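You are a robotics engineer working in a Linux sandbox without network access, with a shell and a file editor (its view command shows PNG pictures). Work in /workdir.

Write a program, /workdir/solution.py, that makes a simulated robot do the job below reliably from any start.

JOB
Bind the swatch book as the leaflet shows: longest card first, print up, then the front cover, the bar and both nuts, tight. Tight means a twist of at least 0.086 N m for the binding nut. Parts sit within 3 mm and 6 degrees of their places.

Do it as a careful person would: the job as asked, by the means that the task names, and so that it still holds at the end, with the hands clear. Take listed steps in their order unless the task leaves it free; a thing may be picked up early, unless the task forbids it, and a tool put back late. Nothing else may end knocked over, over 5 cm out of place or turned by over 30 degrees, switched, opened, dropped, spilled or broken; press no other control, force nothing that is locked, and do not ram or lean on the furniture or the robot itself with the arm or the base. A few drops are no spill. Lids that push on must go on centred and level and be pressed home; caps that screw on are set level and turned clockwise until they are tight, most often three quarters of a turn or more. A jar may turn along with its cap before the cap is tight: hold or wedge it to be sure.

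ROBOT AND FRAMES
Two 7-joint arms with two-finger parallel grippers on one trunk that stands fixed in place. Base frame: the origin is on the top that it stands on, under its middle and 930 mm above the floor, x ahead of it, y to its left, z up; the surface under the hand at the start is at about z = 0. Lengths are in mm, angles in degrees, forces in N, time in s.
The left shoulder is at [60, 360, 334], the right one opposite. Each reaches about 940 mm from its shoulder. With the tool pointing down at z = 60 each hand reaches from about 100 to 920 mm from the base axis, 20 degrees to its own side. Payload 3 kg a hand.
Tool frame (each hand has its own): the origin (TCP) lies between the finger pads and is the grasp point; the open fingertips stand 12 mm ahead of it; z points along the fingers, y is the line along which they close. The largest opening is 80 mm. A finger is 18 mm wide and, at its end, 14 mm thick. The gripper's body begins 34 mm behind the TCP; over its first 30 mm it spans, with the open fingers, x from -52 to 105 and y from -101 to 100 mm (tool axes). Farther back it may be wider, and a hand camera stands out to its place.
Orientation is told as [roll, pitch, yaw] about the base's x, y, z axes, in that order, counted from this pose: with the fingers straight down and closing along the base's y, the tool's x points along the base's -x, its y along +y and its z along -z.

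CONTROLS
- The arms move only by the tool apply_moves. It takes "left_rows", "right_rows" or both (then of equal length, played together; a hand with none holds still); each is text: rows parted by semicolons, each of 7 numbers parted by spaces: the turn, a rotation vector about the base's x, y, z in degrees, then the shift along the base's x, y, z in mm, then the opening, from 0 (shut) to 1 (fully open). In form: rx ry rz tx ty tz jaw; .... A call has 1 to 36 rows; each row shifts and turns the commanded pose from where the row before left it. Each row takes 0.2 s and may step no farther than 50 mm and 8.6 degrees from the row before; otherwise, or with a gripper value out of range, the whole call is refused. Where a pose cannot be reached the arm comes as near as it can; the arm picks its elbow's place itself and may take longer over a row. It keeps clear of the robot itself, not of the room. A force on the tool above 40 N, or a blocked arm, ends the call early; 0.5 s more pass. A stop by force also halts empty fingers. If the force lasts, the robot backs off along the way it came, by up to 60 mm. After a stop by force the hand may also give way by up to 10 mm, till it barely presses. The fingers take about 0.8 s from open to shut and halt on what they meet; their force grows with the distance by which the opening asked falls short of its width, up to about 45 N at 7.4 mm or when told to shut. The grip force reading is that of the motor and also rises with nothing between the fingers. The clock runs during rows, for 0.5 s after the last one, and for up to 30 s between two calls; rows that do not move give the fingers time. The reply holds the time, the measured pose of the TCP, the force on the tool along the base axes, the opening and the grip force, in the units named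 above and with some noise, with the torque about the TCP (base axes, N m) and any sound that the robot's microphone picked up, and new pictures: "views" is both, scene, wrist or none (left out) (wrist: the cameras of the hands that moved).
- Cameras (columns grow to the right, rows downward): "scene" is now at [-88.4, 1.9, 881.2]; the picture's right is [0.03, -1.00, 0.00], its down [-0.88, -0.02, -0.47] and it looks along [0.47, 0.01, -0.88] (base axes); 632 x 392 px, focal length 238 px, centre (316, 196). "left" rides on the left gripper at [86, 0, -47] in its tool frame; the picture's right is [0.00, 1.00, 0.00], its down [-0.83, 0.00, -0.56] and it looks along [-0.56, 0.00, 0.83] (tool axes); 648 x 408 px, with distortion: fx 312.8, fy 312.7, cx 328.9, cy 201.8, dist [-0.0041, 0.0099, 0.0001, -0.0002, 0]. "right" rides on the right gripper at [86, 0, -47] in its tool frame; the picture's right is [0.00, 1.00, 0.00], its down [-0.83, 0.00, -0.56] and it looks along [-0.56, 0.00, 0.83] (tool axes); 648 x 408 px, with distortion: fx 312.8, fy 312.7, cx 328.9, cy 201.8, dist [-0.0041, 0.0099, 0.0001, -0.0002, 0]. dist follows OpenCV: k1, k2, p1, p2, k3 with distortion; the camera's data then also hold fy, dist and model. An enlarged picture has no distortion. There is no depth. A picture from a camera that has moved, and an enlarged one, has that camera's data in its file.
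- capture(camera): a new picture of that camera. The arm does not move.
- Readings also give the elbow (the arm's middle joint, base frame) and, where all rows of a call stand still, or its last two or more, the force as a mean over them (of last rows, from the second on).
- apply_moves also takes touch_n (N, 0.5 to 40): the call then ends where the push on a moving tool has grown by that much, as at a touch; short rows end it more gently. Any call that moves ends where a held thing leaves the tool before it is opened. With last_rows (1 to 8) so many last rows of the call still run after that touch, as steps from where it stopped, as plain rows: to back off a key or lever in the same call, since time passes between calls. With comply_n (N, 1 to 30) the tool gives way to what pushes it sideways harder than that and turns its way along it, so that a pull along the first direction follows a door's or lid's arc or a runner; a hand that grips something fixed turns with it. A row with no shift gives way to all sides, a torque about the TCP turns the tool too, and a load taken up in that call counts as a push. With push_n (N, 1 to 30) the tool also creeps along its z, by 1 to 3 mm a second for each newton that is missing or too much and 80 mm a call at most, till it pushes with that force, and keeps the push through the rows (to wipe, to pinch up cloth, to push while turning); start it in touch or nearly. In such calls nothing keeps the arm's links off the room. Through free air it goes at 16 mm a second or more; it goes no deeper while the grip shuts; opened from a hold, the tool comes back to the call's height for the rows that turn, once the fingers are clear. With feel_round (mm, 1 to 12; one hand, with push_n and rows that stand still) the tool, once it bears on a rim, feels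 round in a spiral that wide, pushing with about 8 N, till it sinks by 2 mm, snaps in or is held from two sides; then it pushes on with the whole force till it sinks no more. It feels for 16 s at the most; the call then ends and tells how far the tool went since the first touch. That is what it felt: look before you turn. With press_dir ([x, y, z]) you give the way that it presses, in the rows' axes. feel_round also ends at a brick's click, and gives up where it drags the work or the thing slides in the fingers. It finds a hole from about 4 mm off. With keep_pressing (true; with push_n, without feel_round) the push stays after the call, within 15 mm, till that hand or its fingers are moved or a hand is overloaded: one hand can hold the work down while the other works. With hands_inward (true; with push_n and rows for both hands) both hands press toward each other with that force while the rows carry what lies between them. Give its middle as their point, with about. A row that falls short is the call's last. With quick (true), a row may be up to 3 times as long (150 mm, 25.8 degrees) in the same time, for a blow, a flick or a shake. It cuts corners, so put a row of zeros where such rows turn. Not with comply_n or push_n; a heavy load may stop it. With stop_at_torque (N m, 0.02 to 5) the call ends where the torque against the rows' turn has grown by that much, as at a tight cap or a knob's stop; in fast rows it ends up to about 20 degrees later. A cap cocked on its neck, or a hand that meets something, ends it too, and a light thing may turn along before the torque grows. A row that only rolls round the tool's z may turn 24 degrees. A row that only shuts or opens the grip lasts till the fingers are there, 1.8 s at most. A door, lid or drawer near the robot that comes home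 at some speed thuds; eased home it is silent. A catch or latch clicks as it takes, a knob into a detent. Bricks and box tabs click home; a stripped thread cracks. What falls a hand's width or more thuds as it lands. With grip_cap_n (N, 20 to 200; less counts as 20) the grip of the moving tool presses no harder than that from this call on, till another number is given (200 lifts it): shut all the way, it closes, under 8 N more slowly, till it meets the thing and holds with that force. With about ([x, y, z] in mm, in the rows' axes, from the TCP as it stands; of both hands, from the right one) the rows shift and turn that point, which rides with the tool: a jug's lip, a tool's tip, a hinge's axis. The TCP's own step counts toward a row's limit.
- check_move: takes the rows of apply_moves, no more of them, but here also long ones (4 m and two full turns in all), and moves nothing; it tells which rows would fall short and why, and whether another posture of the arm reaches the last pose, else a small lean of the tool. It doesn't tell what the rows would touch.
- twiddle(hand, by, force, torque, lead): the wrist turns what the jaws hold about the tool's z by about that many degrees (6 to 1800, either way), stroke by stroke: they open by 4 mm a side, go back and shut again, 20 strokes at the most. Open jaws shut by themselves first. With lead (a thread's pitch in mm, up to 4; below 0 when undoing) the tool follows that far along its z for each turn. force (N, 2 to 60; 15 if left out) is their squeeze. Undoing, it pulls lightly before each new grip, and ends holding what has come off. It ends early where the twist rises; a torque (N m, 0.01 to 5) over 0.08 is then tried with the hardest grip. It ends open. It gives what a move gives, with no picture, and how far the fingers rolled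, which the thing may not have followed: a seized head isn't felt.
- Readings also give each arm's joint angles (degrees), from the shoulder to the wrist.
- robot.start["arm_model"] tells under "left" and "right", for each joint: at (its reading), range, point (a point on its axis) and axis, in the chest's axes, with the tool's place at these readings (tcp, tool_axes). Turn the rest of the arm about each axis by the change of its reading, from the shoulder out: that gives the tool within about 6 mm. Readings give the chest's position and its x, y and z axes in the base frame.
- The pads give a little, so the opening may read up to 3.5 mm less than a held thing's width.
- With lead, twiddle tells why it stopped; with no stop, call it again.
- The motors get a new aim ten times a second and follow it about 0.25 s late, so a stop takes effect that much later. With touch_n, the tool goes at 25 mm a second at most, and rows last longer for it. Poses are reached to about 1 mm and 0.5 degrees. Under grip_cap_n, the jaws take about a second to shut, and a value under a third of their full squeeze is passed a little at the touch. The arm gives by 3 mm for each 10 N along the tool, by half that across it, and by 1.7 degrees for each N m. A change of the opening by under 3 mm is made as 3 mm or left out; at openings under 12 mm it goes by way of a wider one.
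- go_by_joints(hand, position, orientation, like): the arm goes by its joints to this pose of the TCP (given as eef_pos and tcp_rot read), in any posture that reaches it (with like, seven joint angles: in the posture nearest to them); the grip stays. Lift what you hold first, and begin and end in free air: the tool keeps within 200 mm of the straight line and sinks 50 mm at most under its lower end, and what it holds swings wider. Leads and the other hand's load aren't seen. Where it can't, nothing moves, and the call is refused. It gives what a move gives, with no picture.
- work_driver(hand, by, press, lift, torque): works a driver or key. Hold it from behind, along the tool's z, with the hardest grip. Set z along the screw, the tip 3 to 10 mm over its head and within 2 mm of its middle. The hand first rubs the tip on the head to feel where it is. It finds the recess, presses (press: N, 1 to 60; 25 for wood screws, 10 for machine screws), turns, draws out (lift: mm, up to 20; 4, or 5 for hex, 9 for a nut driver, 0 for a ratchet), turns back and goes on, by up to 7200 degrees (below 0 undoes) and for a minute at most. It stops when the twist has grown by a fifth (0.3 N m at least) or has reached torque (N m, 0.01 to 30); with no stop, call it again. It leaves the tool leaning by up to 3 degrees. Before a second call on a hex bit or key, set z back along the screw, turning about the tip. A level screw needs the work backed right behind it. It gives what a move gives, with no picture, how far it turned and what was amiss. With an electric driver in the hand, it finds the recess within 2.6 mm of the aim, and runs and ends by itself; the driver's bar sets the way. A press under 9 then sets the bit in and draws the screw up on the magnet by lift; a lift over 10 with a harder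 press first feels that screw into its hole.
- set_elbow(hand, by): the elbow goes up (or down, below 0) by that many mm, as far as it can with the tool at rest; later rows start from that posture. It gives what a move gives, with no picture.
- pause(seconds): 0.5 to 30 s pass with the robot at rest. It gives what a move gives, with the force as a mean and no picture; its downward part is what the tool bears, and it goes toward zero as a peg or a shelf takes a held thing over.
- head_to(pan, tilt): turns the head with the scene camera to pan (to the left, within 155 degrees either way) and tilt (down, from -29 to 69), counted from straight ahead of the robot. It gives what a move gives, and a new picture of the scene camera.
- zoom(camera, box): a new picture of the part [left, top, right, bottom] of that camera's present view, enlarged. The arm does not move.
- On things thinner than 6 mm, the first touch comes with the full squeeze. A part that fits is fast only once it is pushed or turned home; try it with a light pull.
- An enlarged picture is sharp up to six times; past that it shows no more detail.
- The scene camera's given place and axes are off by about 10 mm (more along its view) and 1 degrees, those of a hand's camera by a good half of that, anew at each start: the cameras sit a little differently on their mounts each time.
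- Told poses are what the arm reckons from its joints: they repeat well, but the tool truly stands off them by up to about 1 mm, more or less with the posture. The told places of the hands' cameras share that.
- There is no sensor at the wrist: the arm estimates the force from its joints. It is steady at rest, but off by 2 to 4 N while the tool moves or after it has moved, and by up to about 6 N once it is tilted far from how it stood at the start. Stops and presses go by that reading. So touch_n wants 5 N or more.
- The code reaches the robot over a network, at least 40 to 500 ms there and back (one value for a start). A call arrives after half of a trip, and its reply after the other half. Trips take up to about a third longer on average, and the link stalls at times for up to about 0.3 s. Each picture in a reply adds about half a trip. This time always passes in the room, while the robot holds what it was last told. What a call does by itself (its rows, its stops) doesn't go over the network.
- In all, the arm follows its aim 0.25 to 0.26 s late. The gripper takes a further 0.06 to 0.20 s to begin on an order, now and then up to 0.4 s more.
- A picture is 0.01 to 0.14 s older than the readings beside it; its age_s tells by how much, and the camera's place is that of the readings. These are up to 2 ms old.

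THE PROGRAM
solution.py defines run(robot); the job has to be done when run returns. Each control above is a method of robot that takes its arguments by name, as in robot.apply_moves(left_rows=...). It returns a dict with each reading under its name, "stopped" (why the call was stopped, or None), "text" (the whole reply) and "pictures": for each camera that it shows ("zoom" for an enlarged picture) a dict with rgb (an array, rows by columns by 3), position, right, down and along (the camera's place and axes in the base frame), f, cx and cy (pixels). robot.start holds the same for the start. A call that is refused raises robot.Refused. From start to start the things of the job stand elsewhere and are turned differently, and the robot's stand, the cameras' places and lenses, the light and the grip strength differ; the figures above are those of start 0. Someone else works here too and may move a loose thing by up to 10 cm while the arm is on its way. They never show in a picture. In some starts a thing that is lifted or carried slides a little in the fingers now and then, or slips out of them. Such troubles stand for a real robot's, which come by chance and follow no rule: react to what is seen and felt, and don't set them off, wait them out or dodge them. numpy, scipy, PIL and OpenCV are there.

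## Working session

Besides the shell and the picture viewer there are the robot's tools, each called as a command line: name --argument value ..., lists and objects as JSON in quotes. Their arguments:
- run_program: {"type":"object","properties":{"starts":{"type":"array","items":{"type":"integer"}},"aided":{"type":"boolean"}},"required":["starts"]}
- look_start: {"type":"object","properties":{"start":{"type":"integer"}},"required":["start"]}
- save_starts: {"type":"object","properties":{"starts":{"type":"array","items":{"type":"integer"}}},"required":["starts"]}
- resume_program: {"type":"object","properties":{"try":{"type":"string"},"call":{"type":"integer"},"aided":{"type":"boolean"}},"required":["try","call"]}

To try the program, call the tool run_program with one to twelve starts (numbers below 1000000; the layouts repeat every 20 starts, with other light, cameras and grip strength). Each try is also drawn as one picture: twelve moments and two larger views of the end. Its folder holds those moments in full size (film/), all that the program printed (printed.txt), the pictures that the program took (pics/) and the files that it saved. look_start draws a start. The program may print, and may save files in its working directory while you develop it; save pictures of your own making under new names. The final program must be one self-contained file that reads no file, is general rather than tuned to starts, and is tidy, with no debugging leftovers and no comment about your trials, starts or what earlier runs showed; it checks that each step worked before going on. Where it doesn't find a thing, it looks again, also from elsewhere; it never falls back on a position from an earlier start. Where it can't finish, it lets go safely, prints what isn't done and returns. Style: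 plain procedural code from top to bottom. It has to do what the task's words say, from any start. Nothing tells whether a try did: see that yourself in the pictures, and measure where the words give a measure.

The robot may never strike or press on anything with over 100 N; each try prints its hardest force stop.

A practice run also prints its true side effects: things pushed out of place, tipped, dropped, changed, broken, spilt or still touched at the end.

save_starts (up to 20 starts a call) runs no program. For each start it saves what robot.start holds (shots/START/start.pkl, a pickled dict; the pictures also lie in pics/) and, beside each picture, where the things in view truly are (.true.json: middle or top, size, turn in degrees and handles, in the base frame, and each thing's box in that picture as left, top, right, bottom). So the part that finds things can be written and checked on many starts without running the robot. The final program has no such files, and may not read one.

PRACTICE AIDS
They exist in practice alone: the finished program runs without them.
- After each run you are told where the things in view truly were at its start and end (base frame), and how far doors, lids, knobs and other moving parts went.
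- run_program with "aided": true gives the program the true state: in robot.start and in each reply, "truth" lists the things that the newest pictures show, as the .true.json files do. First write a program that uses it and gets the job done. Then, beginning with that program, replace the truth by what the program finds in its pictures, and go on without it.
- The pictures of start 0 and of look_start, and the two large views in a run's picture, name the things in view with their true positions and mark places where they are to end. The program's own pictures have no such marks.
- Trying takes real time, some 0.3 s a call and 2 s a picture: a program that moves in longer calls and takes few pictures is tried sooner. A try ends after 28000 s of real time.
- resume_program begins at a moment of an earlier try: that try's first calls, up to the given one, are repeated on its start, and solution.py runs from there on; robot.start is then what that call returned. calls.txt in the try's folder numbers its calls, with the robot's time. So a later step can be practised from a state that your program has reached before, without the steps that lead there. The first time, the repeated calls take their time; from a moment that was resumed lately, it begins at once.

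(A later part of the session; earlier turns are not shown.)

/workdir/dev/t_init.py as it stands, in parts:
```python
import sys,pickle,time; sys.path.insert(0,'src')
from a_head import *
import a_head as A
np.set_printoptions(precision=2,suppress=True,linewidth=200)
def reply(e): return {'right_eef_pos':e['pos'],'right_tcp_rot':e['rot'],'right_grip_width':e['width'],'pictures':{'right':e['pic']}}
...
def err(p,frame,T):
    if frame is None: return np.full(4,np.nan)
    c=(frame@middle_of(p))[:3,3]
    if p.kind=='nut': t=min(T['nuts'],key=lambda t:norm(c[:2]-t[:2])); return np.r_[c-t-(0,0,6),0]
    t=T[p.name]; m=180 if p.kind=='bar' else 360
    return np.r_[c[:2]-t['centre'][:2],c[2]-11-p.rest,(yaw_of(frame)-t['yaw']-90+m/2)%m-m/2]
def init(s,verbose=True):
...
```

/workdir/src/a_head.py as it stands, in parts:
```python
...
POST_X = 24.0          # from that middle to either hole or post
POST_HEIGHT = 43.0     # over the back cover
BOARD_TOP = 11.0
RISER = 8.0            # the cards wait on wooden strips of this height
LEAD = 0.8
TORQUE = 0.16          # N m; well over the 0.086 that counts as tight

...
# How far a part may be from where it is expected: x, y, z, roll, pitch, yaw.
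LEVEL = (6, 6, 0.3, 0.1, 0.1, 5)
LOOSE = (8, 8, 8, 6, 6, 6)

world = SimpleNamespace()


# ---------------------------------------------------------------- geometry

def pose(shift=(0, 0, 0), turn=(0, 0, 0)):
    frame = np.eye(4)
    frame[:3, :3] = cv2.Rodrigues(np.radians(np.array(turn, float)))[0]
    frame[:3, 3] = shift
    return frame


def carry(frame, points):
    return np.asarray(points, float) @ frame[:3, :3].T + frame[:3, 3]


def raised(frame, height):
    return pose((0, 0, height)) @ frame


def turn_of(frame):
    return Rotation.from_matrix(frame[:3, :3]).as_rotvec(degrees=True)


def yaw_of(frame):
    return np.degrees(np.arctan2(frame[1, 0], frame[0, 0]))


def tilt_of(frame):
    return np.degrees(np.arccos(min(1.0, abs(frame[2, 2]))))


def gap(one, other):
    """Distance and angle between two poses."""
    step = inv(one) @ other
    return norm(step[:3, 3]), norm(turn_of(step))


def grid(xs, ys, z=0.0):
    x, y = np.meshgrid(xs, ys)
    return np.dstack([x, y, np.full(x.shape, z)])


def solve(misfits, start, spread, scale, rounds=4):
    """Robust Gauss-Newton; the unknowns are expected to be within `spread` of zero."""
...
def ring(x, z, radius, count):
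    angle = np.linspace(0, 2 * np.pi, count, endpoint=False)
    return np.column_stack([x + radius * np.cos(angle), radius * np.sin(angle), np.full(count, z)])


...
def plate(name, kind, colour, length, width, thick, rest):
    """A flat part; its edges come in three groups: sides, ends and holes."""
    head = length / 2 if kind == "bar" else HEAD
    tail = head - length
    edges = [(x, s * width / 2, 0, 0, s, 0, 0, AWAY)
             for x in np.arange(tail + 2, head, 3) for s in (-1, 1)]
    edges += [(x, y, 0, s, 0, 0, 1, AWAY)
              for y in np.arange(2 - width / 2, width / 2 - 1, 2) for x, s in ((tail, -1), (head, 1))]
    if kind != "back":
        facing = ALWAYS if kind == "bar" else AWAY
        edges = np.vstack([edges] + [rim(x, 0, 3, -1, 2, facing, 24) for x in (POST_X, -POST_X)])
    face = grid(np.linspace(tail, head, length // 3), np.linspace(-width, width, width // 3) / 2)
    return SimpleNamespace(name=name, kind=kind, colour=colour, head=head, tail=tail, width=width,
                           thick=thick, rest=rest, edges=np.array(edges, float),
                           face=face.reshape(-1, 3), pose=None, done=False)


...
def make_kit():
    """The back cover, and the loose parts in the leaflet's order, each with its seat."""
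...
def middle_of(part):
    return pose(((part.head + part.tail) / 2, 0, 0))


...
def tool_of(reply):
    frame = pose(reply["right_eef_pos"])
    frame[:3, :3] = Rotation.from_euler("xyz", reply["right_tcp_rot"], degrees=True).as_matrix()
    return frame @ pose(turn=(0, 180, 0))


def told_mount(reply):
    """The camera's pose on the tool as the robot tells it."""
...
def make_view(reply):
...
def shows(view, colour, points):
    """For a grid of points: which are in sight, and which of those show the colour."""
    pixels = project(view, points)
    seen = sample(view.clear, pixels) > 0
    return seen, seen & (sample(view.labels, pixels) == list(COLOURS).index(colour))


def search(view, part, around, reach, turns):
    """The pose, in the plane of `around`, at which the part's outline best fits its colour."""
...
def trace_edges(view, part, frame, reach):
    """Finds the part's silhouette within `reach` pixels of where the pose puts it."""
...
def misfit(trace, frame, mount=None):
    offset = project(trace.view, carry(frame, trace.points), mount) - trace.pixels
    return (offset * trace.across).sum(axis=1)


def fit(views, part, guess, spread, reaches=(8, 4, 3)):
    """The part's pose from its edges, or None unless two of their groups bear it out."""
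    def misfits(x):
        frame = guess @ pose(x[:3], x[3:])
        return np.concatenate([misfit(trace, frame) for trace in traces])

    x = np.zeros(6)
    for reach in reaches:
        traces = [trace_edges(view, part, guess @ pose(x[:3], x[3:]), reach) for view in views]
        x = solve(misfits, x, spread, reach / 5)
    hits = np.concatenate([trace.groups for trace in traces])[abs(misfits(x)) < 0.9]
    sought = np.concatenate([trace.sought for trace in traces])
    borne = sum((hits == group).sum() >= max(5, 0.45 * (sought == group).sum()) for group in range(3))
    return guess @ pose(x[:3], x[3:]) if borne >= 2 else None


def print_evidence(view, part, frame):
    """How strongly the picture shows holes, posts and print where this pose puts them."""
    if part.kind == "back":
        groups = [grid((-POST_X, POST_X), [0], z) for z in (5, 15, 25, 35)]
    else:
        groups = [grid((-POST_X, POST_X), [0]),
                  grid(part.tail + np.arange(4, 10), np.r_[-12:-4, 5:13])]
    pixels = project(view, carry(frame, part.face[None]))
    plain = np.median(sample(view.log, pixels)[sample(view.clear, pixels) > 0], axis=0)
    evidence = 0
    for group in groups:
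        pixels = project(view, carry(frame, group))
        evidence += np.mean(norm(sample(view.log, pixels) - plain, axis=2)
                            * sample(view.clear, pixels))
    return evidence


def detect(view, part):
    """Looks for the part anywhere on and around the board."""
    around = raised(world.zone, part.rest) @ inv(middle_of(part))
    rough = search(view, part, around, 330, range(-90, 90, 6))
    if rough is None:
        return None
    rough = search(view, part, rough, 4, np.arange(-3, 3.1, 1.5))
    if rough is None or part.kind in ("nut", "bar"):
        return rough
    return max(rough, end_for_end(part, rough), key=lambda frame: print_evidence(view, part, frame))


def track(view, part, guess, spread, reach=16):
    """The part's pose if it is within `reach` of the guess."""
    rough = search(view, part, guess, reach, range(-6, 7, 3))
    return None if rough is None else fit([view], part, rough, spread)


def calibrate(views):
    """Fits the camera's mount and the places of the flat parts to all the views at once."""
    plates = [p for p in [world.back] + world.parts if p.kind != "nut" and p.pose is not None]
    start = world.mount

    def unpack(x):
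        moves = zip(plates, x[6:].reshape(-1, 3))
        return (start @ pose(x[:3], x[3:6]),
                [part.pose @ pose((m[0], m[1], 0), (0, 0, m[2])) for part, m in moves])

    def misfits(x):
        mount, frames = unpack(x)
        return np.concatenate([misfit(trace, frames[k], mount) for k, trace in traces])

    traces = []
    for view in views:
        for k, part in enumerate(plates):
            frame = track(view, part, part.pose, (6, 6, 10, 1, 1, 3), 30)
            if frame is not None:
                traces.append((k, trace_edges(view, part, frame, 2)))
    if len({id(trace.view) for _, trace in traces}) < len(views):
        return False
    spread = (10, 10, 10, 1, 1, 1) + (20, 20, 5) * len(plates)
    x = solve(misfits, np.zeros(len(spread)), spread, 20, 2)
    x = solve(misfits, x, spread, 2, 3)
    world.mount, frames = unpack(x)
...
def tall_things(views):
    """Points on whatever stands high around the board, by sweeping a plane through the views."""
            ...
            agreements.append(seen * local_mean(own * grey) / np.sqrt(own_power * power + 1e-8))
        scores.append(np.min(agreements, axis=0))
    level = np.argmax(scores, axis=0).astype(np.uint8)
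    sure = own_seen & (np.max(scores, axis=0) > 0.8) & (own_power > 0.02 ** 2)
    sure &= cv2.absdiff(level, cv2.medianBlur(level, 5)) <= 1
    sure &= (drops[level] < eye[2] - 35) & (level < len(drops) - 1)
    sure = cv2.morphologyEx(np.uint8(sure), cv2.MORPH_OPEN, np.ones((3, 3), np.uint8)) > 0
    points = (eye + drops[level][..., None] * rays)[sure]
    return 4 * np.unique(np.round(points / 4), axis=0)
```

```bash
cd /workdir && python3 - <<'EOF'
s=open('src/a_head.py').read()

s=s.replace('''LEVEL = (6, 6, 0.3, 0.1, 0.1, 5)
LOOSE = (8, 8, 8, 6, 6, 6)
''','''LEVEL = (6, 6, 0.3, 0.1, 0.1, 5)
LOOSE = (8, 8, 8, 6, 6, 6)
ON_POST = (0.2, 0.2, 5, 0.1, 0.1, 0.1)

# The robot.
SHOULDER = (60, -360)
LEFT_PARK = (400, 560, 360)
FULL_OPENING = 80.0
HOVER = 64.0           # the hand looks at a part from this far over its grasp
TOUCH = 7.0            # N; ends a move near the work
''')
s=s.replace('''LEAD = 0.8
''','''NUT_TRAVEL = 6.0       # from where a nut meets the thread down to its seat
LEAD = 0.8
''')

old=s[s.index('def fit(views'):s.index('def print_evidence')]
new='''def fit(view, part, guess, spread):
    """The part's pose from its edges, and how well they bear it out: 0 if fewer than two groups do."""
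    x = np.zeros(6)
    for reach in (8, 4, 3):
        trace = trace_edges(view, part, guess @ pose(x[:3], x[3:]), reach)
        x = solve(lambda x: misfit(trace, guess @ pose(x[:3], x[3:])), x, spread, reach / 5)
    frame = guess @ pose(x[:3], x[3:])
    hits = trace.groups[abs(misfit(trace, frame)) < 0.9]
    shares = [(hits == group).sum() / max(11, (trace.sought == group).sum()) for group in range(3)]
    seen, match = shows(view, part.colour, carry(frame, part.face[None]))
    borne = sorted(shares)[1] >= 0.45 and match.sum() > 0.3 * seen.sum()
    return frame, borne * np.mean(shares)


def best_fit(view, part, guesses, spreads):
    """The best borne out of the fits from these guesses, or None; a LOOSE one must be clearly so."""
    best, found = 0, None
    for spread in spreads:
        for guess in guesses:
            if guess is not None:
                frame, support = fit(view, part, guess, spread)
                support *= 0.85 if spread == LOOSE else 1
                if support > best:
                    best, found = support, frame
    return found


'''
s=s.replace(old,new)
s=s.replace("rough = search(view, part, around, 330, range(-90, 90, 6))","rough = search(view, part, around, 330, range(-180, 0, 6))")
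old=s[s.index('def track(view'):s.index('def calibrate')]
new='''def track(view, part, guess, spreads=(LEVEL, LOOSE), reach=16):
    """The part's pose if it is within `reach` of the guess."""
    return best_fit(view, part, [guess, search(view, part, guess, reach, range(-6, 7, 3))], spreads)


def hunt(view, part):
    """The part's pose anywhere in the view, at any height, flat or leaning; or else a rough one."""
    rough = detect(view, part)
    if rough is None:
        return None
    eye = (view.tool @ world.mount)[:3, 3]
    ray = (rough @ middle_of(part))[:3, 3] - eye
    guesses = []
    for floor in (0, BOARD_TOP, BOARD_TOP + RISER, 30, 45):
        level = pose(eye + ray * (floor + part.thick - eye[2]) / ray[2], (0, 0, yaw_of(rough)))
        for tilt in ((0, 0, 0), (0, 15, 0), (0, -15, 0), (20, 0, 0), (-20, 0, 0)):
            guess = level @ pose(turn=tilt) @ inv(middle_of(part))
            guesses.append(search(view, part, guess, 16, range(-8, 9, 4)))
    frame = best_fit(view, part, guesses, [LOOSE])
    return rough if frame is None else frame


'''
s=s.replace(old,new)
s=s.replace("frame = track(view, part, part.pose, (6, 6, 10, 1, 1, 3), 30)","rough = search(view, part, part.pose, 30, range(-6, 7, 3))\n            frame = best_fit(view, part, [rough], [(6, 6, 10, 1, 1, 3)])")
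s=s.replace('''    return 4 * np.unique(np.round(points / 4), axis=0)
''','''    points = points[(abs(points[:, :2] - world.zone[:2, 3]) > (165, 230)).any(axis=1)]
    columns = np.vstack([points - (0, 0, depth) for depth in range(0, 200, 12)])
    return (5, 5, 12) * np.unique(np.round(columns[columns[:, 2] > 15] / (5, 5, 12)), axis=0)
''')
s=s.replace("pose=None, done=False)","pose=None, failures=[], done=False)")
open('src/a_head.py','w').write(s)
EOF
cat > src/b_move.py <<'EOF'


# ---------------------------------------------------------------- the hand's shape and paths

def hand_at(point, yaw=0, lean=0):
    """The tool pointing down; a lean lifts its camera."""
    return pose(point, (0, 0, yaw)) @ pose(turn=(0, 180 + lean, 0))


def bearing(frame):
    """The direction from the shoulder to the tool, which is the middle of the wrist's range."""
    return np.degrees(np.arctan2(frame[1, 3] - SHOULDER[1], frame[0, 3] - SHOULDER[0]))


def wrist_turn(frame):
    return (np.degrees(np.arctan2(-frame[0, 1], frame[1, 1])) - bearing(frame) + 180) % 360 - 180


def path(start, end):
    """Poses from one to the other, a row apart, turning the way that the wrist allows."""
    swing = wrist_turn(end) + bearing(end) - wrist_turn(start) - bearing(start)
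    tilt = turn_of(pose(turn=(0, 0, -swing)) @ end @ inv(start))
    shift = (end - start)[:3, 3]
    count = int(max(norm(shift) / 40, np.hypot(swing, norm(tilt)) / 8)) + 1
    return [pose(start[:3, 3] + t * shift, (0, 0, t * swing)) @ pose(turn=t * tilt)
            @ pose(turn=turn_of(start)) for t in np.linspace(0, 1, count + 1)]


def hand_boxes(opening):
    """One finger, its link, and half of the body and of the camera, in the tool's frame."""
    inner = opening / 2
    return [((-9, inner, -12), (9, inner + 14, 12)), ((-12, inner, -34), (12, inner + 26, -12)),
            ((-28, 0, -150), (28, 101, -34)), ((-52, 0, -150), (105, 25, -34))]


def distance(boxes, frame, points):
    """From the boxes, and their mirror images in the frame's xz plane, to the nearest point."""
    local = carry(inv(frame), points)
    local[:, 1] = abs(local[:, 1])
    return min(norm(np.maximum(np.maximum(low - local, local - high), 0), axis=1).min(initial=99)
               for low, high in boxes)


def fingertip_height(frame, opening):
    outer = opening / 2 + 14
    return carry(frame, grid((-9, 9), (-outer, outer), 12))[..., 2].min()


def is_clear(frame, part, held):
    """Whether the hand, and the part if one is held, keep off the tall things."""
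    room = distance(hand_boxes(FULL_OPENING), frame, world.tall)
    if held is not None:
        outline = ((part.tail, 0, -part.thick), (part.head, part.width / 2, 0))
        room = min(room, distance([outline], frame @ held, world.tall))
    return room > 12


# ---------------------------------------------------------------- commands

def tool():
    return tool_of(world.reply)


def look(robot):
    world.reply = robot.capture(camera="right")
    return make_view(world.reply)


def rows_of(frames, opening):
    return [" ".join(f"{number:.3f}" for number in (*turn_of(after @ inv(before)),
                                                    *(after - before)[:3, 3], opening / FULL_OPENING))
            for before, after in zip(frames, frames[1:])]


def play(robot, frames, **options):
    """Leads the right hand through the poses; False if it was stopped."""
    rows = rows_of(frames, world.opening)
    for first in range(0, len(rows), 36):
        world.reply = robot.apply_moves(right_rows=";".join(rows[first:first + 36]), **options)
        if world.reply["stopped"]:
            return False
    return True


def set_opening(robot, opening, **options):
    world.opening = opening
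    play(robot, [tool()] * 2, **options)


def creep(robot, target, **options):
    """Goes slowly to a pose near the work, or until it touches; False if it fell short."""
    play(robot, path(tool(), target), touch_n=TOUCH, **options)
    return gap(tool(), target)[0] < 2.5


def travel(robot, target, part=None, held=None):
    """Goes up, across and down to a pose in free air, no higher than the tall things demand."""
    start = tool()
    for height in max(start[2, 3], target[2, 3]) + np.arange(0, 200, 15):
        corners = [raised(start, height - start[2, 3]), raised(target, height - target[2, 3])]
        if all(is_clear(frame, part, held) for frame in path(*corners)[1:-1]):
            break
    frames = path(start, corners[0]) if corners[0][2, 3] > start[2, 3] + 3 else []
    frames += path(frames[-1] if frames else start, corners[1] if height > target[2, 3] + 3 else target)
    if height > target[2, 3] + 3:
        frames += path(corners[1], target)
    return play(robot, frames + frames[-1:])


# ---------------------------------------------------------------- taking stock

def lookouts():
    """High places from which the camera sees the board and what lies around it."""
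    x, y = world.zone[:2, 3]
    return [hand_at((x + ahead, y + left, 360), 0, 15)
            for ahead, left in ((-50, 0), (0, -130), (0, 130), (80, 0))]


def park_left_hand(robot):
    start = pose(robot.start["left_eef_pos"])
    shift = LEFT_PARK - start[:3, 3]
    frames = [pose(t * shift) for t in np.linspace(0, 1, int(norm(shift) / 45) + 2)]
    world.reply = robot.apply_moves(left_rows=";".join(rows_of(frames, FULL_OPENING)))
    return not world.reply["stopped"]


def survey(robot):
    """Finds the kit, calibrates the camera on it and maps the tall things around it."""
    for lookout in lookouts():
        travel(robot, lookout)
        view = look(robot)
        for part in [world.back] + world.parts:
            part.pose = detect(view, part)
        cards = [p.pose @ middle_of(p) for p in world.parts if p.kind == "card" and p.pose is not None]
        if world.back.pose is None or len(cards) < 5:
            continue
        world.zone = pose((*np.mean(cards, axis=0)[:2, 3], BOARD_TOP))
        x, y = (world.back.pose @ middle_of(world.back))[:2, 3]
        stations = [hand_at((x + ahead, y + left, 360), 0, 15)
                    for ahead, left in ((-5, -35), (-5, 35), (55, 0))]
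        stations += [hand_at((x + 55, y, 110), yaw) for yaw in (180, 90, 0)]
        views = []
        for station in stations:
            travel(robot, station)
            views.append(look(robot))
        if calibrate(views):
            world.tall = tall_things(views[2::-1])
            frame = track(views[-1], world.back, world.back.pose, [LEVEL])
            if frame is not None:
                world.back.pose = pose((*frame[:2, 3], world.back.pose[2, 3]), (0, 0, yaw_of(frame)))
                return True
    return False


# ---------------------------------------------------------------- taking a part

def seat_of(part):
    return world.back.pose @ part.seat


def span_of(part):
    """The width between the fingers: the bar is held by its ends, the others across."""
    return part.head - part.tail if part.kind == "bar" else part.width


def opening_for(part):
    return min(FULL_OPENING, span_of(part) + 12)


def is_held(part):
    return -4 < world.reply["right_grip_width"] - span_of(part) < 2


def grips(part):
    """The ways to hold the part, the best first, as poses of the tool in the part's frame."""
    if part.kind == "nut":
        return [hand_at((0, 0, 2.5), yaw) for yaw in (0, -30, 30, -60, 60, 90, 120, 150)]
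    if part.kind == "bar":
        return [hand_at((0, 0, 5.5), yaw, lean) for lean in (0, 20) for yaw in (90, -90)]
    ways = [(10, 0), (0, 0)] + [(x, 180) for x in np.linspace(0, part.tail + 11, 6)]
    return [hand_at((x, 0, 4), yaw, lean) for lean in (0, 20) for x, yaw in ways]


def release_pose(part, grip):
    """Where the part is let go: as low on the posts as the fingers and the thread allow."""
    seat = seat_of(part)
    if part.kind == "nut":
        return raised(seat, NUT_TRAVEL - 1)
    stack_top = seat[2, 3] - part.thick
    return raised(seat, max(0, stack_top + 1 - fingertip_height(seat @ grip, span_of(part))))


def choose_grip(part):
    """The grip that leaves the hand the most room, both where the part lies and at the posts."""
    opening = opening_for(part)
    boxes = hand_boxes(opening)
    others = np.vstack([carry(other.pose, other.face) for other in [world.back] + world.parts
                        if other is not part and other.pose is not None])
    posts = carry(world.back.pose, np.vstack([ring(x, z, 2.5, 6) for x in (POST_X, -POST_X)
                                              for z in np.linspace(0, POST_HEIGHT, 10)]))
    floor = BOARD_TOP if part.pose[2, 3] - part.thick > BOARD_TOP / 2 else 0
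    choices = []
    for rank, grip in enumerate(grips(part)):
        local = carry(inv(part.pose @ grip), others)
        beneath = local[(abs(local[:, 0]) < 11) & (abs(local[:, 1]) < opening / 2 + 16), 2]
        lift = max(0, floor + 0.5 - fingertip_height(part.pose @ grip, opening),
                   12.5 - beneath.min(initial=99))
        grip = raised(grip, min(lift, 6))
        taking, placing = part.pose @ grip, release_pose(part, grip) @ grip
        shortfalls = [1 - distance(boxes, taking, world.tall) / 16,
                      1 - distance(boxes[1:], taking, others) / 3,
                      1 - distance(boxes, taking, posts) / 3,
                      1 - distance(boxes, placing, posts) / 3,
                      lift / 6 - 1,
                      max(abs(wrist_turn(taking)), abs(wrist_turn(placing))) / 5 - 30]
        repeats = sum(np.all(np.array(gap(taking, failed)) < (12, 20)) for failed in part.failures)
        choices.append((4 * np.maximum(shortfalls, 0).sum() + repeats + lift / 12 + rank / 50, grip))
    return min(choices, key=lambda choice: choice[0])[1]


def find(robot, part):
    """Brings the open hand over the part and measures it from there; False if it is nowhere."""
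    world.opening = opening_for(part)
    for lookout in [None] + lookouts():
        if lookout is not None:
            travel(robot, lookout)
            part.pose = detect(look(robot), part)
        for _ in range(3):
            if part.pose is None:
                break
            hover = raised(part.pose @ choose_grip(part), HOVER)
            travel(robot, raised(hover, max(0, BOARD_TOP + 10 + HOVER - hover[2, 3])))
            view = look(robot)
            frame = track(view, part, part.pose)
            part.pose = hunt(view, part) if frame is None else frame
            if frame is not None:
                return True
    return False


def take(robot, part):
    """Grips the part; gives its pose in the tool's frame, or None with the hand open."""
    grasp = part.pose @ choose_grip(part)
    over = raised(grasp, tool()[2, 3] - grasp[2, 3])
    if np.any(np.array(gap(tool(), over)) > (3, 3)):
        travel(robot, over)
    arrived = creep(robot, grasp)
    frame = track(look(robot), part, part.pose)
    if frame is not None:
        shift, turn = gap(frame @ inv(part.pose) @ grasp, grasp)
        if shift > 3 or turn > 5:
            part.pose = frame
            return None
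        if arrived:
            held = inv(tool()) @ frame
            set_opening(robot, 0, grip_cap_n=20)
            if is_held(part):
                return held
            set_opening(robot, opening_for(part))
    part.failures.append(grasp)
    return None


# ---------------------------------------------------------------- putting it on the posts

def measure_held(robot, part, held):
    """The part's pose in the tool's frame as the camera sees it now, or None."""
    view = look(robot)
    frame = track(view, part, view.tool @ held) if is_held(part) else None
    return None if frame is None else inv(view.tool) @ frame


def slide_down(robot, part, held, target):
    """Lowers the held part along the posts, feeling its way where it catches."""
    if not creep(robot, target @ inv(held)) and is_held(part):
        play(robot, [tool()] * 5, push_n=5, feel_round=2, press_dir=[0, 0, -1])
    seen = measure_held(robot, part, held)
    if seen is None:
        return False
    frame = tool() @ seen
    return frame[2, 3] < target[2, 3] + 2.5 and tilt_of(frame) < 5


def thread(robot, part, held):
    """Carries the part to the posts and slides it on; if that fails, lays it back. Ends open."""
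    grasp, source = tool(), part.pose
    seat = seat_of(part)
    at_tips = raised(seat, world.back.pose[2, 3] + POST_HEIGHT + part.thick - seat[2, 3])
    above = raised(at_tips, 10)
    for _ in range(6):
        rise = above[2, 3] - (tool() @ held)[2, 3]
        if rise > 5:
            creep(robot, raised(tool(), rise))
        if is_held(part):
            travel(robot, above @ inv(held), part, held)
        seen = measure_held(robot, part, held)
        if seen is None:
            break
        held = seen
        shift, turn = gap(tool() @ held, above)
        if shift > 2.5 or turn > 2:
            continue
        stages = [release_pose(part, inv(held))]
        if stages[0][2, 3] < at_tips[2, 3] - 10:
            stages.insert(0, raised(at_tips, -7))
        if all(slide_down(robot, part, held, stage) for stage in stages):
            set_opening(robot, opening_for(part))
            part.pose = raised(seat, NUT_TRAVEL if part.kind == "nut" else 0)
            return
    if is_held(part):
        creep(robot, raised(tool(), max(0, above[2, 3] - (tool() @ held)[2, 3])))
        travel(robot, raised(grasp, above[2, 3] - source[2, 3]), part, held)
        creep(robot, grasp)
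    else:
        fallen = tool() @ held
        part.pose = pose((*fallen[:2, 3], BOARD_TOP + part.rest), (0, 0, yaw_of(fallen)))
    set_opening(robot, opening_for(part))


def is_on_posts(part):
    """Whether a flat part lies at its seat, or a nut stands on its post."""
    offset = inv(seat_of(part)) @ part.pose
    turn = {"card": abs(yaw_of(offset)), "bar": 90 - abs(abs(yaw_of(offset)) - 90), "nut": 0}[part.kind]
    highest = 2 + (NUT_TRAVEL if part.kind == "nut" else 0)
    return norm(offset[:2, 3]) < 2.2 and -2 < offset[2, 3] < highest and max(turn, tilt_of(offset)) < 3


def place(robot, part):
    """Gets the part onto the posts, taking it anew as often as it needs."""
    for _ in range(9):
        if not find(robot, part):
            return False
        if is_on_posts(part):
            if part.kind == "card":
                offset = (part.pose - world.back.pose)[:2, 3]
                world.back.pose[:2, 3] += offset - np.clip(offset, -0.4, 0.4)
            return True
        held = take(robot, part)
        if held is not None:
            thread(robot, part, held)
    return False


def tighten(robot, part):
    """Screws the nut down; True once it has stopped at the full torque and sits on the bar."""
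    seat = seat_of(part)
    grip = grips(part)[0]
    world.opening = opening_for(part)
    resisted = False
    for _ in range(9):
        guess = raised(seat, part.pose[2, 3] - seat[2, 3])
        travel(robot, raised(guess @ grip, HOVER))
        frame = best_fit(look(robot), part, [guess, seat, raised(seat, NUT_TRAVEL / 2)], [ON_POST])
        if frame is None:
            if not place(robot, part):
                return False
            continue
        part.pose = frame
        height = frame[2, 3] - seat[2, 3]
        if resisted and height < 1.5:
            return True
        resisted = False
        if creep(robot, raised(seat, max(0, height)) @ grip, grip_cap_n=200):
            world.reply = robot.twiddle(hand="right", by=1800, force=40, torque=TORQUE, lead=LEAD)
            resisted = "torque asked for" in (world.reply["stopped"] or "")
    return False


# ---------------------------------------------------------------- the job

def bind(robot):
    """Fits the parts in order; a nut is done only when it is still tight with both on."""
    if not (park_left_hand(robot) and survey(robot)):
        return
    nuts = [part for part in world.parts if part.kind == "nut"]
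    for part in world.parts:
        if not place(robot, part) or (part.kind == "nut" and not tighten(robot, part)):
            return
        part.done = part.kind != "nut"
    for part in nuts:
        part.done = tighten(robot, part)


def withdraw(robot):
    """Sets down whatever the hand still holds, and takes the hand up and clear."""
    if world.opening == 0:
        creep(robot, raised(tool(), BOARD_TOP + 13 - tool()[2, 3]))
        set_opening(robot, min(FULL_OPENING, world.reply["right_grip_width"] + 12))
    play(robot, path(tool(), raised(tool(), max(0, 250 - tool()[2, 3]))))


def run(robot):
    world.reply = robot.start
    world.opening = FULL_OPENING
    world.mount = told_mount(robot.start)
    world.zone = pose((370, 0, BOARD_TOP))
    world.tall = np.zeros((0, 3))
    world.back, world.parts = make_kit()
    for step in (bind, withdraw):
        try:
            step(robot)
        except robot.Refused as refusal:
            print("The robot refused a call:", refusal)
    left = [part.name for part in world.parts if not part.done]
    print("Not done: " + ", ".join(left) if left else "The book is bound and both nuts are tight.")
EOF
cat > dev/wrap.py <<'EOF'


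# ======== development wrapper
import pickle, time as _time
np.set_printoptions(precision=1, suppress=True, linewidth=200)
_LOG = []; _T = open('trace.txt', 'w')
def _p(*a): print(*a, file=_T, flush=True)
def _f(m):
    if m is None: return 'None'
    e = Rotation.from_matrix(m[:3, :3] if m[2, 2] > 0 else (m @ pose(turn=(0, 180, 0)))[:3, :3]).as_euler('xyz', degrees=True)
    return f'{m[:3,3]} {e}'
class _Proxy:
    def __init__(s, r): s.r = r; s.start = r.start; s.Refused = r.Refused; s.seen = {}
    def __getattr__(s, name):
        def call(**k):
            o = getattr(s.r, name)(**k)
            d = {a: b for a, b in o.items() if a != 'text'}
            if 'right' in (o.get('pictures') or {}):
                pic = dict(o['pictures']['right']); pic['rgb'] = cv2.imencode('.png', np.asarray(pic['rgb']))[1]; d['pictures'] = {'right': pic}
            _LOG.append((name, k, d))
            n = sum(len(v.split(';')) for a, v in k.items() if a.endswith('rows'))
            snd = [l for l in o['text'].split('\n') if 'sound' in l or 'hear' in l or 'rolled' in l or 'first touch' in l]
            if 'right_eef_pos' in o:
                _p(f"#{len(_LOG)} {o['time_s']:.1f} {name[:7]} {n or ''}", {a: b for a, b in k.items() if not a.endswith('rows') and a not in ('camera','hand')} or '', o['right_eef_pos'], o['right_tcp_rot'], 'F', o['right_force'], 'w', o['right_grip_width'], (o['stopped'] or '')[:110], snd or '')
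            else: _p(f'#{len(_LOG)}', name, list(o))
            world.truth = o.get('truth') or getattr(world, 'truth', [])
            return o
        return call
def _truth(part):
    n = part.name.replace(' card', ' sample card')
    return ' '.join(f"T{t['centre']} {t['yaw']} {t.get('tilt')}" for t in getattr(world, 'truth', []) if t['name'] == n or (part.kind in ('nut', 'bar') and part.kind in t['name']))
def _wrap(name, fmt):
    g = globals(); f = g[name]
    def w(*a, **k):
        t = _time.process_time(); o = f(*a, **k); _p('   ', name, fmt(o, *a), f'({_time.process_time()-t:.1f}s)'); return o
    g[name] = w
_mid = lambda p, o: _f(None if o is None else o @ middle_of(p))
_wrap('track', lambda o, v, p, *a: f'{p.name} {_mid(p,o)} {_truth(p)}')
_wrap('hunt', lambda o, v, p, *a: f'{p.name} {_mid(p,o)} {_truth(p)}')
_wrap('choose_grip', lambda o, p: _f(o))
_wrap('measure_held', lambda o, r, p, h: _f(None if o is None else inv(o)))
_wrap('calibrate', lambda o, v: o)
_wrap('place', lambda o, r, p: f'=========== {p.name} {o} book {_f(world.back.pose)}')
_wrap('tighten', lambda o, r, p: f'=========== {p.name} {o} {_f(p.pose)} {_truth(p)}')
_run = run
def run(robot):
    p = _Proxy(robot)
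    try: _run(p)
    except _Stop: pass
    finally:
        pickle.dump(dict(log=_LOG, start=robot.start, world=dict(world.__dict__)), open('log.pkl', 'wb'))
        print('calls', len(_LOG), 'time', _LOG[-1][2].get('time_s'))
class _Stop(Exception): pass
EOF
cat > build.sh <<'EOF'
#!/bin/bash
# usage: build.sh [final | extra dev files...]
cd /workdir
if [ "$1" = final ]; then cat src/a_head.py src/b_move.py > solution.py; else cat src/a_head.py src/b_move.py dev/wrap.py "$@" > solution.py; fi
python3 -c "import ast;ast.parse(open('solution.py').read())" && wc -l solution.py
EOF
chmod +x build.sh; cat src/a_head.py src/b_move.py > /tmp/sol.py; python3 -m pyflakes /tmp/sol.py 2>&1 | head
```

```text
python3.13: No module named pyflakes
```

```bash
cd /workdir && export OMP_NUM_THREADS=1 && cat src/a_head.py src/b_move.py > /tmp/sol.py && sed -i 's/^import sys,pickle,time; sys.path.insert(0,.src.)/import sys,pickle,time,os; os.system("cat src\/a_head.py src\/b_move.py > \/tmp\/sol.py"); sys.path.insert(0,"\/tmp")/; s/from a_head import \*/from sol import */; s/import a_head as A/import sol as A/' dev/t_init.py && cat > /tmp/t5.py <<'EOF'
import sys; sys.path.insert(0,'dev')
from t_init import *
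for s in (21,27,29,34,36):
    R,T,views=init(s)
    t0=time.process_time(); world.tall=tall_things(views[:3]); print('  tall',len(world.tall),'%.1f'%(time.process_time()-t0),end=' ')
    out=[]
    t0=time.process_time()
    for p in world.parts:
        g=choose_grip(p); e=Rotation.from_matrix((g@pose(turn=(0,180,0)))[:3,:3]).as_euler('xyz',degrees=True)
        out.append(f'{p.name[:3]}:{g[0,3]:.0f},{g[2,3]:.1f},{e[1]:.0f},{e[2]:.0f}'); p.pose=seat_of(p)
    print('%.1f'%(time.process_time()-t0),' '.join(out))
    v=make_view(R['cover']); p=world.parts[7]; t0=time.process_time(); p.pose=None; f=hunt(v,p); print('  hunt',err(p,f,T),'%.1f'%(time.process_time()-t0))
EOF
python3 /tmp/t5.py
```

```text
21 first: max dev [4. 2. 0. 3.] t 1.4 cal True [-3.32 -0.52 -2.39] [ 0.64 -0.47  0.33] t 1.4 mean [-0.41 -0.37  0.    0.08] sd [0.49 0.2  0.   0.05]
  tall 4117 0.4 0.2 red:10,4.0,-0,0 blu:10,4.0,-0,0 gre:10,4.0,-0,0 whi:10,4.0,-0,0 pur:10,4.0,-0,0 ora:10,4.0,-0,0 yel:-51,4.0,20,180 fro:10,4.0,-0,0 bar:0,6.9,20,90 out:0,2.5,-0,0 inn:0,2.5,-0,-30
  hunt [-0.38 -0.31  0.02  0.12] 0.4
27 first: max dev [2.5  1.75 0.   1.5 ] t 1.4 cal True [ 6.07 -1.17 -2.49] [0.11 0.36 0.1 ] t 1.4 mean [-0.06 -0.19  0.    0.09] sd [0.33 0.22 0.   0.15]
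  tall 3720 0.4 0.2 red:10,4.0,-0,0 blu:10,4.0,-0,0 gre:10,4.0,-0,0 whi:10,4.0,-0,0 pur:10,4.0,-0,0 ora:10,4.0,-0,0 yel:-51,4.0,20,180 fro:10,4.0,-0,0 bar:0,5.5,-0,90 out:0,2.5,-0,0 inn:0,2.5,-0,-30
  hunt [-0.38 -0.11  0.35  0.12] 0.4
29 first: max dev [3.25 1.   0.   3.  ] t 1.4 cal True [-7.14  3.18  2.74] [-0.26  0.26  0.25] t 1.4 mean [-0.65  0.49  0.    0.05] sd [0.27 0.22 0.   0.09]
  tall 4584 0.4 0.2 red:10,4.0,-0,0 blu:10,4.0,-0,0 gre:10,4.0,-0,0 whi:10,4.0,-0,0 pur:10,4.0,-0,0 ora:10,4.0,-0,0 yel:-51,4.0,20,180 fro:10,4.0,-0,0 bar:0,6.9,20,90 out:0,2.5,-0,0 inn:0,2.5,-0,-30
  hunt [-0.64  0.16 -0.13  0.01] 0.4
34 first: max dev [1.5 3.  0.  1.5] t 1.4 cal True [5.6  0.17 3.61] [-0.12  0.8   0.19] t 1.3 mean [-0.54 -0.35  0.    0.1 ] sd [0.41 0.24 0.   0.04]
  tall 4656 0.4 0.2 red:10,4.0,-0,0 blu:10,4.0,-0,0 gre:10,4.0,-0,0 whi:10,4.0,-0,0 pur:10,4.0,-0,0 ora:10,4.0,-0,0 yel:-51,4.0,20,180 fro:10,4.0,-0,0 bar:0,6.9,20,90 out:0,2.5,-0,0 inn:0,2.5,-0,-30
  hunt [-1.11 -0.27 -0.2   0.22] 0.4
36 first: max dev [3.5 5.5 0.  1.5] t 1.4 cal True [-2.36 -2.87  8.48] [ 0.06  0.07 -0.24] t 1.4 mean [-0.11 -1.13  0.   -0.11] sd [0.23 0.21 0.   0.16]
  tall 4542 0.4 0.2 red:10,4.0,-0,0 blu:10,4.0,-0,0 gre:10,4.0,20,0 whi:10,4.0,-0,0 pur:10,4.0,-0,0 ora:10,4.0,-0,0 yel:-51,4.0,20,180 fro:10,4.0,-0,0 bar:0,6.9,20,90 out:0,2.5,-0,0 inn:0,2.5,-0,0
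  hunt [-0.27 -0.6  -0.53 -0.14] 0.4
```

```bash
cd /workdir && sed -i 's/for lean in (0, 20) for yaw in (90, -90)\]/for yaw in (90, -90) for lean in (0, 10, 20)]/' src/b_move.py && cat > dev/stop2.py <<'EOF'
_place = place
def place(robot, part):
    o = _place(robot, part)
    if part.name.startswith('blue'): raise _Stop
    return o
EOF
./build.sh dev/stop2.py
```

```text
941 solution.py
```

run_program --starts '[40]' --aided true

```text
start 40: the program crashed; ended at 6 s after 3 calls; force stops 0; side effects: none; picture: runs/013_start40/film.png
truly, at the start (base frame, mm): back cover middle [325.0, 5.0, 34.0], turned -90.0 degrees; red sample card middle [435.0, -107.0, 21.0], turned -90.0 degrees; blue sample card middle [310.0, 195.0, 21.0], turned -90.0 degrees; green sample card middle [305.0, -185.0, 21.0], turned -90.0 degrees; white sample card middle [450.0, 117.0, 21.0], turned -90.0 degrees; purple sample card middle [295.0, 117.0, 21.0], turned -90.0 degrees; orange sample card middle [460.0, -185.0, 21.0], turned -90.0 degrees; yellow sample card middle [465.0, 195.0, 21.0], turned -90.0 degrees; front cover middle [280.0, -107.0, 21.0], turned -90.0 degrees; binding bar middle [450.0, 5.0, 15.0], turned 0.0 degrees; binding nut middle [505.0, 33.0, 17.0], turned -90.0 degrees; binding nut middle [488.0, -5.0, 17.0], turned 88.0 degrees; swatch book leaflet middle [672.0, -15.0, 133.0], turned -94.0 degrees; printed sheet middle [555.0, 509.0, 113.0], its own corners [[751.0, 316.0, 113.0], [658.0, 764.0, 113.0], [359.0, 702.0, 113.0], [452.0, 254.0, 113.0]], 100% lying open; printed sheet middle [555.0, 512.0, 114.0], its own corners [[749.0, 318.0, 114.0], [660.0, 766.0, 114.0], [361.0, 707.0, 114.0], [450.0, 259.0, 114.0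]], 100% lying open; printed sheet middle [555.0, 516.0, 115.0], its own corners [[750.0, 322.0, 115.0], [659.0, 770.0, 114.0], [360.0, 710.0, 114.0], [451.0, 262.0, 114.0]], 100% lying open
truly, at the end (base frame, mm): back cover middle [325.0, 5.0, 34.0], turned -90.0 degrees; red sample card middle [435.0, -107.0, 21.0], turned -90.0 degrees; blue sample card middle [310.0, 195.0, 21.0], turned -90.0 degrees; green sample card middle [305.0, -185.0, 21.0], turned -90.0 degrees; white sample card middle [450.0, 117.0, 21.0], turned -90.0 degrees; purple sample card middle [295.0, 117.0, 21.0], turned -90.0 degrees; orange sample card middle [460.0, -185.0, 21.0], turned -90.0 degrees; yellow sample card middle [465.0, 195.0, 21.0], turned -90.0 degrees; front cover middle [280.0, -107.0, 21.0], turned -90.0 degrees; binding bar middle [450.0, 5.0, 15.0], turned 0.0 degrees; binding nut middle [505.0, 33.0, 17.0], turned -90.0 degrees; binding nut middle [488.0, -5.0, 17.0], turned 88.0 degrees; printed sheet middle [555.0, 539.0, 118.0], its own corners [[750.0, 345.0, 118.0], [659.0, 793.0, 118.0], [360.0, 732.0, 118.0], [451.0, 284.0, 118.0]], 100% lying open; printed sheet middle [555.0, 535.0, 118.0], its own corners [[748.0, 340.0, 118.0], [661.0, 789.0, 118.0], [362.0, 731.0, 118.0], [449.0, 282.0, 118.0]], 100% lying open; printed sheet middle [555.0, 532.0, 117.0], its own corners [[750.0, 338.0, 117.0], [659.0, 786.0, 117.0], [360.0, 726.0, 117.0], [451.0, 278.0, 117.0]], 100% lying open; printed sheet middle [555.0, 529.0, 117.0], its own corners [[749.0, 334.0, 117.0], [660.0, 783.0, 117.0], [361.0, 723.0, 117.0], [450.0, 275.0, 117.0]], 100% lying open
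calls 3 time None
Traceback (most recent call last):
  File "solution.py", line 931, in run
    try: _run(p)
         ~~~~^^^
  File "solution.py", line 879, in run
    step(robot)
    ~~~~^^^^^^^
  File "solution.py", line 851, in bind
    if not (park_left_hand(robot) and survey(robot)):
                                      ~~~~~~^^^^^^^
  File "solution.py", line 609, in survey
    view = look(robot)
  File "solution.py", line 544, in look
    return make_view(world.reply)
  File "solution.py", line 214, in make_view
    tool=tool_of(reply), focal=np.array([picture["f"], picture.get("fy", picture["f"])]),
         ~~~~~~~^^^^^^^
  File "solution.py", line 196, in tool_of
    frame = pose(reply["right_eef_pos"])
                 ~~~~~^^^^^^^^^^^^^^^^^
KeyError: 'right_eef_pos'
```

```bash
cd /workdir && python3 - <<'EOF'
s=open('src/b_move.py').read()
s=s.replace('''def look(robot):
    world.reply = robot.capture(camera="right")
    return make_view(world.reply)


''','')
s=s.replace('''def set_opening(robot''','''def look(robot):
    play(robot, [tool()] * 2, views="wrist")
    return make_view(world.reply)


def set_opening(robot''')
s=s.replace("return play(robot, frames + frames[-1:])","return play(robot, frames)")
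open('src/b_move.py','w').write(s)
EOF
./build.sh dev/stop2.py
```

```text
941 solution.py
```

run_program --starts '[40]' --aided true

```text
start 40: the program ran to its end; ended at 82 s after 46 calls; force stops 0; side effects: none; picture: runs/014_start40/film.png
truly, at the start (base frame, mm): back cover middle [325.0, 5.0, 34.0], turned -90.0 degrees; red sample card middle [435.0, -107.0, 21.0], turned -90.0 degrees; blue sample card middle [310.0, 195.0, 21.0], turned -90.0 degrees; green sample card middle [305.0, -185.0, 21.0], turned -90.0 degrees; white sample card middle [450.0, 117.0, 21.0], turned -90.0 degrees; purple sample card middle [295.0, 117.0, 21.0], turned -90.0 degrees; orange sample card middle [460.0, -185.0, 21.0], turned -90.0 degrees; yellow sample card middle [465.0, 195.0, 21.0], turned -90.0 degrees; front cover middle [280.0, -107.0, 21.0], turned -90.0 degrees; binding bar middle [450.0, 5.0, 15.0], turned 0.0 degrees; binding nut middle [505.0, 33.0, 17.0], turned -90.0 degrees; binding nut middle [488.0, -5.0, 17.0], turned 88.0 degrees; swatch book leaflet middle [672.0, -15.0, 133.0], turned -94.0 degrees; printed sheet middle [555.0, 509.0, 113.0], its own corners [[751.0, 316.0, 113.0], [658.0, 764.0, 113.0], [359.0, 702.0, 113.0], [452.0, 254.0, 113.0]], 100% lying open; printed sheet middle [555.0, 512.0, 114.0], its own corners [[749.0, 318.0, 114.0], [660.0, 766.0, 114.0], [361.0, 707.0, 114.0], [450.0, 259.0, 114.0]], 100% lying open; printed sheet middle [555.0, 516.0, 115.0], its own corners [[750.0, 322.0, 115.0], [659.0, 770.0, 114.0], [360.0, 710.0, 114.0], [451.0, 262.0, 114.0]], 100% lying open
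truly, at the end (base frame, mm): back cover middle [325.0, 4.0, 34.0], turned -90.0 degrees; red sample card middle [330.0, 4.0, 17.0], turned -90.0 degrees; blue sample card middle [336.0, 4.0, 20.0], turned -90.0 degrees; green sample card middle [305.0, -185.0, 21.0], turned -90.0 degrees; white sample card middle [450.0, 117.0, 21.0], turned -90.0 degrees; purple sample card middle [295.0, 117.0, 21.0], turned -90.0 degrees; orange sample card middle [460.0, -185.0, 21.0], turned -90.0 degrees; yellow sample card middle [465.0, 195.0, 21.0], turned -90.0 degrees; front cover middle [280.0, -107.0, 21.0], turned -90.0 degrees; binding bar middle [450.0, 5.0, 15.0], turned 0.0 degrees; binding nut middle [505.0, 33.0, 17.0], turned -90.0 degrees; binding nut middle [488.0, -5.0, 17.0], turned 88.0 degrees; beige work board middle [375.0, 5.0, 10.0], turned -90.0 degrees; swatch book leaflet middle [672.0, -15.0, 133.0], turned -94.0 degrees; printed sheet middle [555.0, 539.0, 118.0], its own corners [[750.0, 345.0, 118.0], [659.0, 793.0, 118.0], [360.0, 732.0, 118.0], [451.0, 284.0, 118.0]], 100% lying open; printed sheet middle [555.0, 535.0, 118.0], its own corners [[748.0, 340.0, 118.0], [661.0, 789.0, 118.0], [362.0, 731.0, 118.0], [449.0, 282.0, 118.0]], 100% lying open
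calls 46 time 82.0
```

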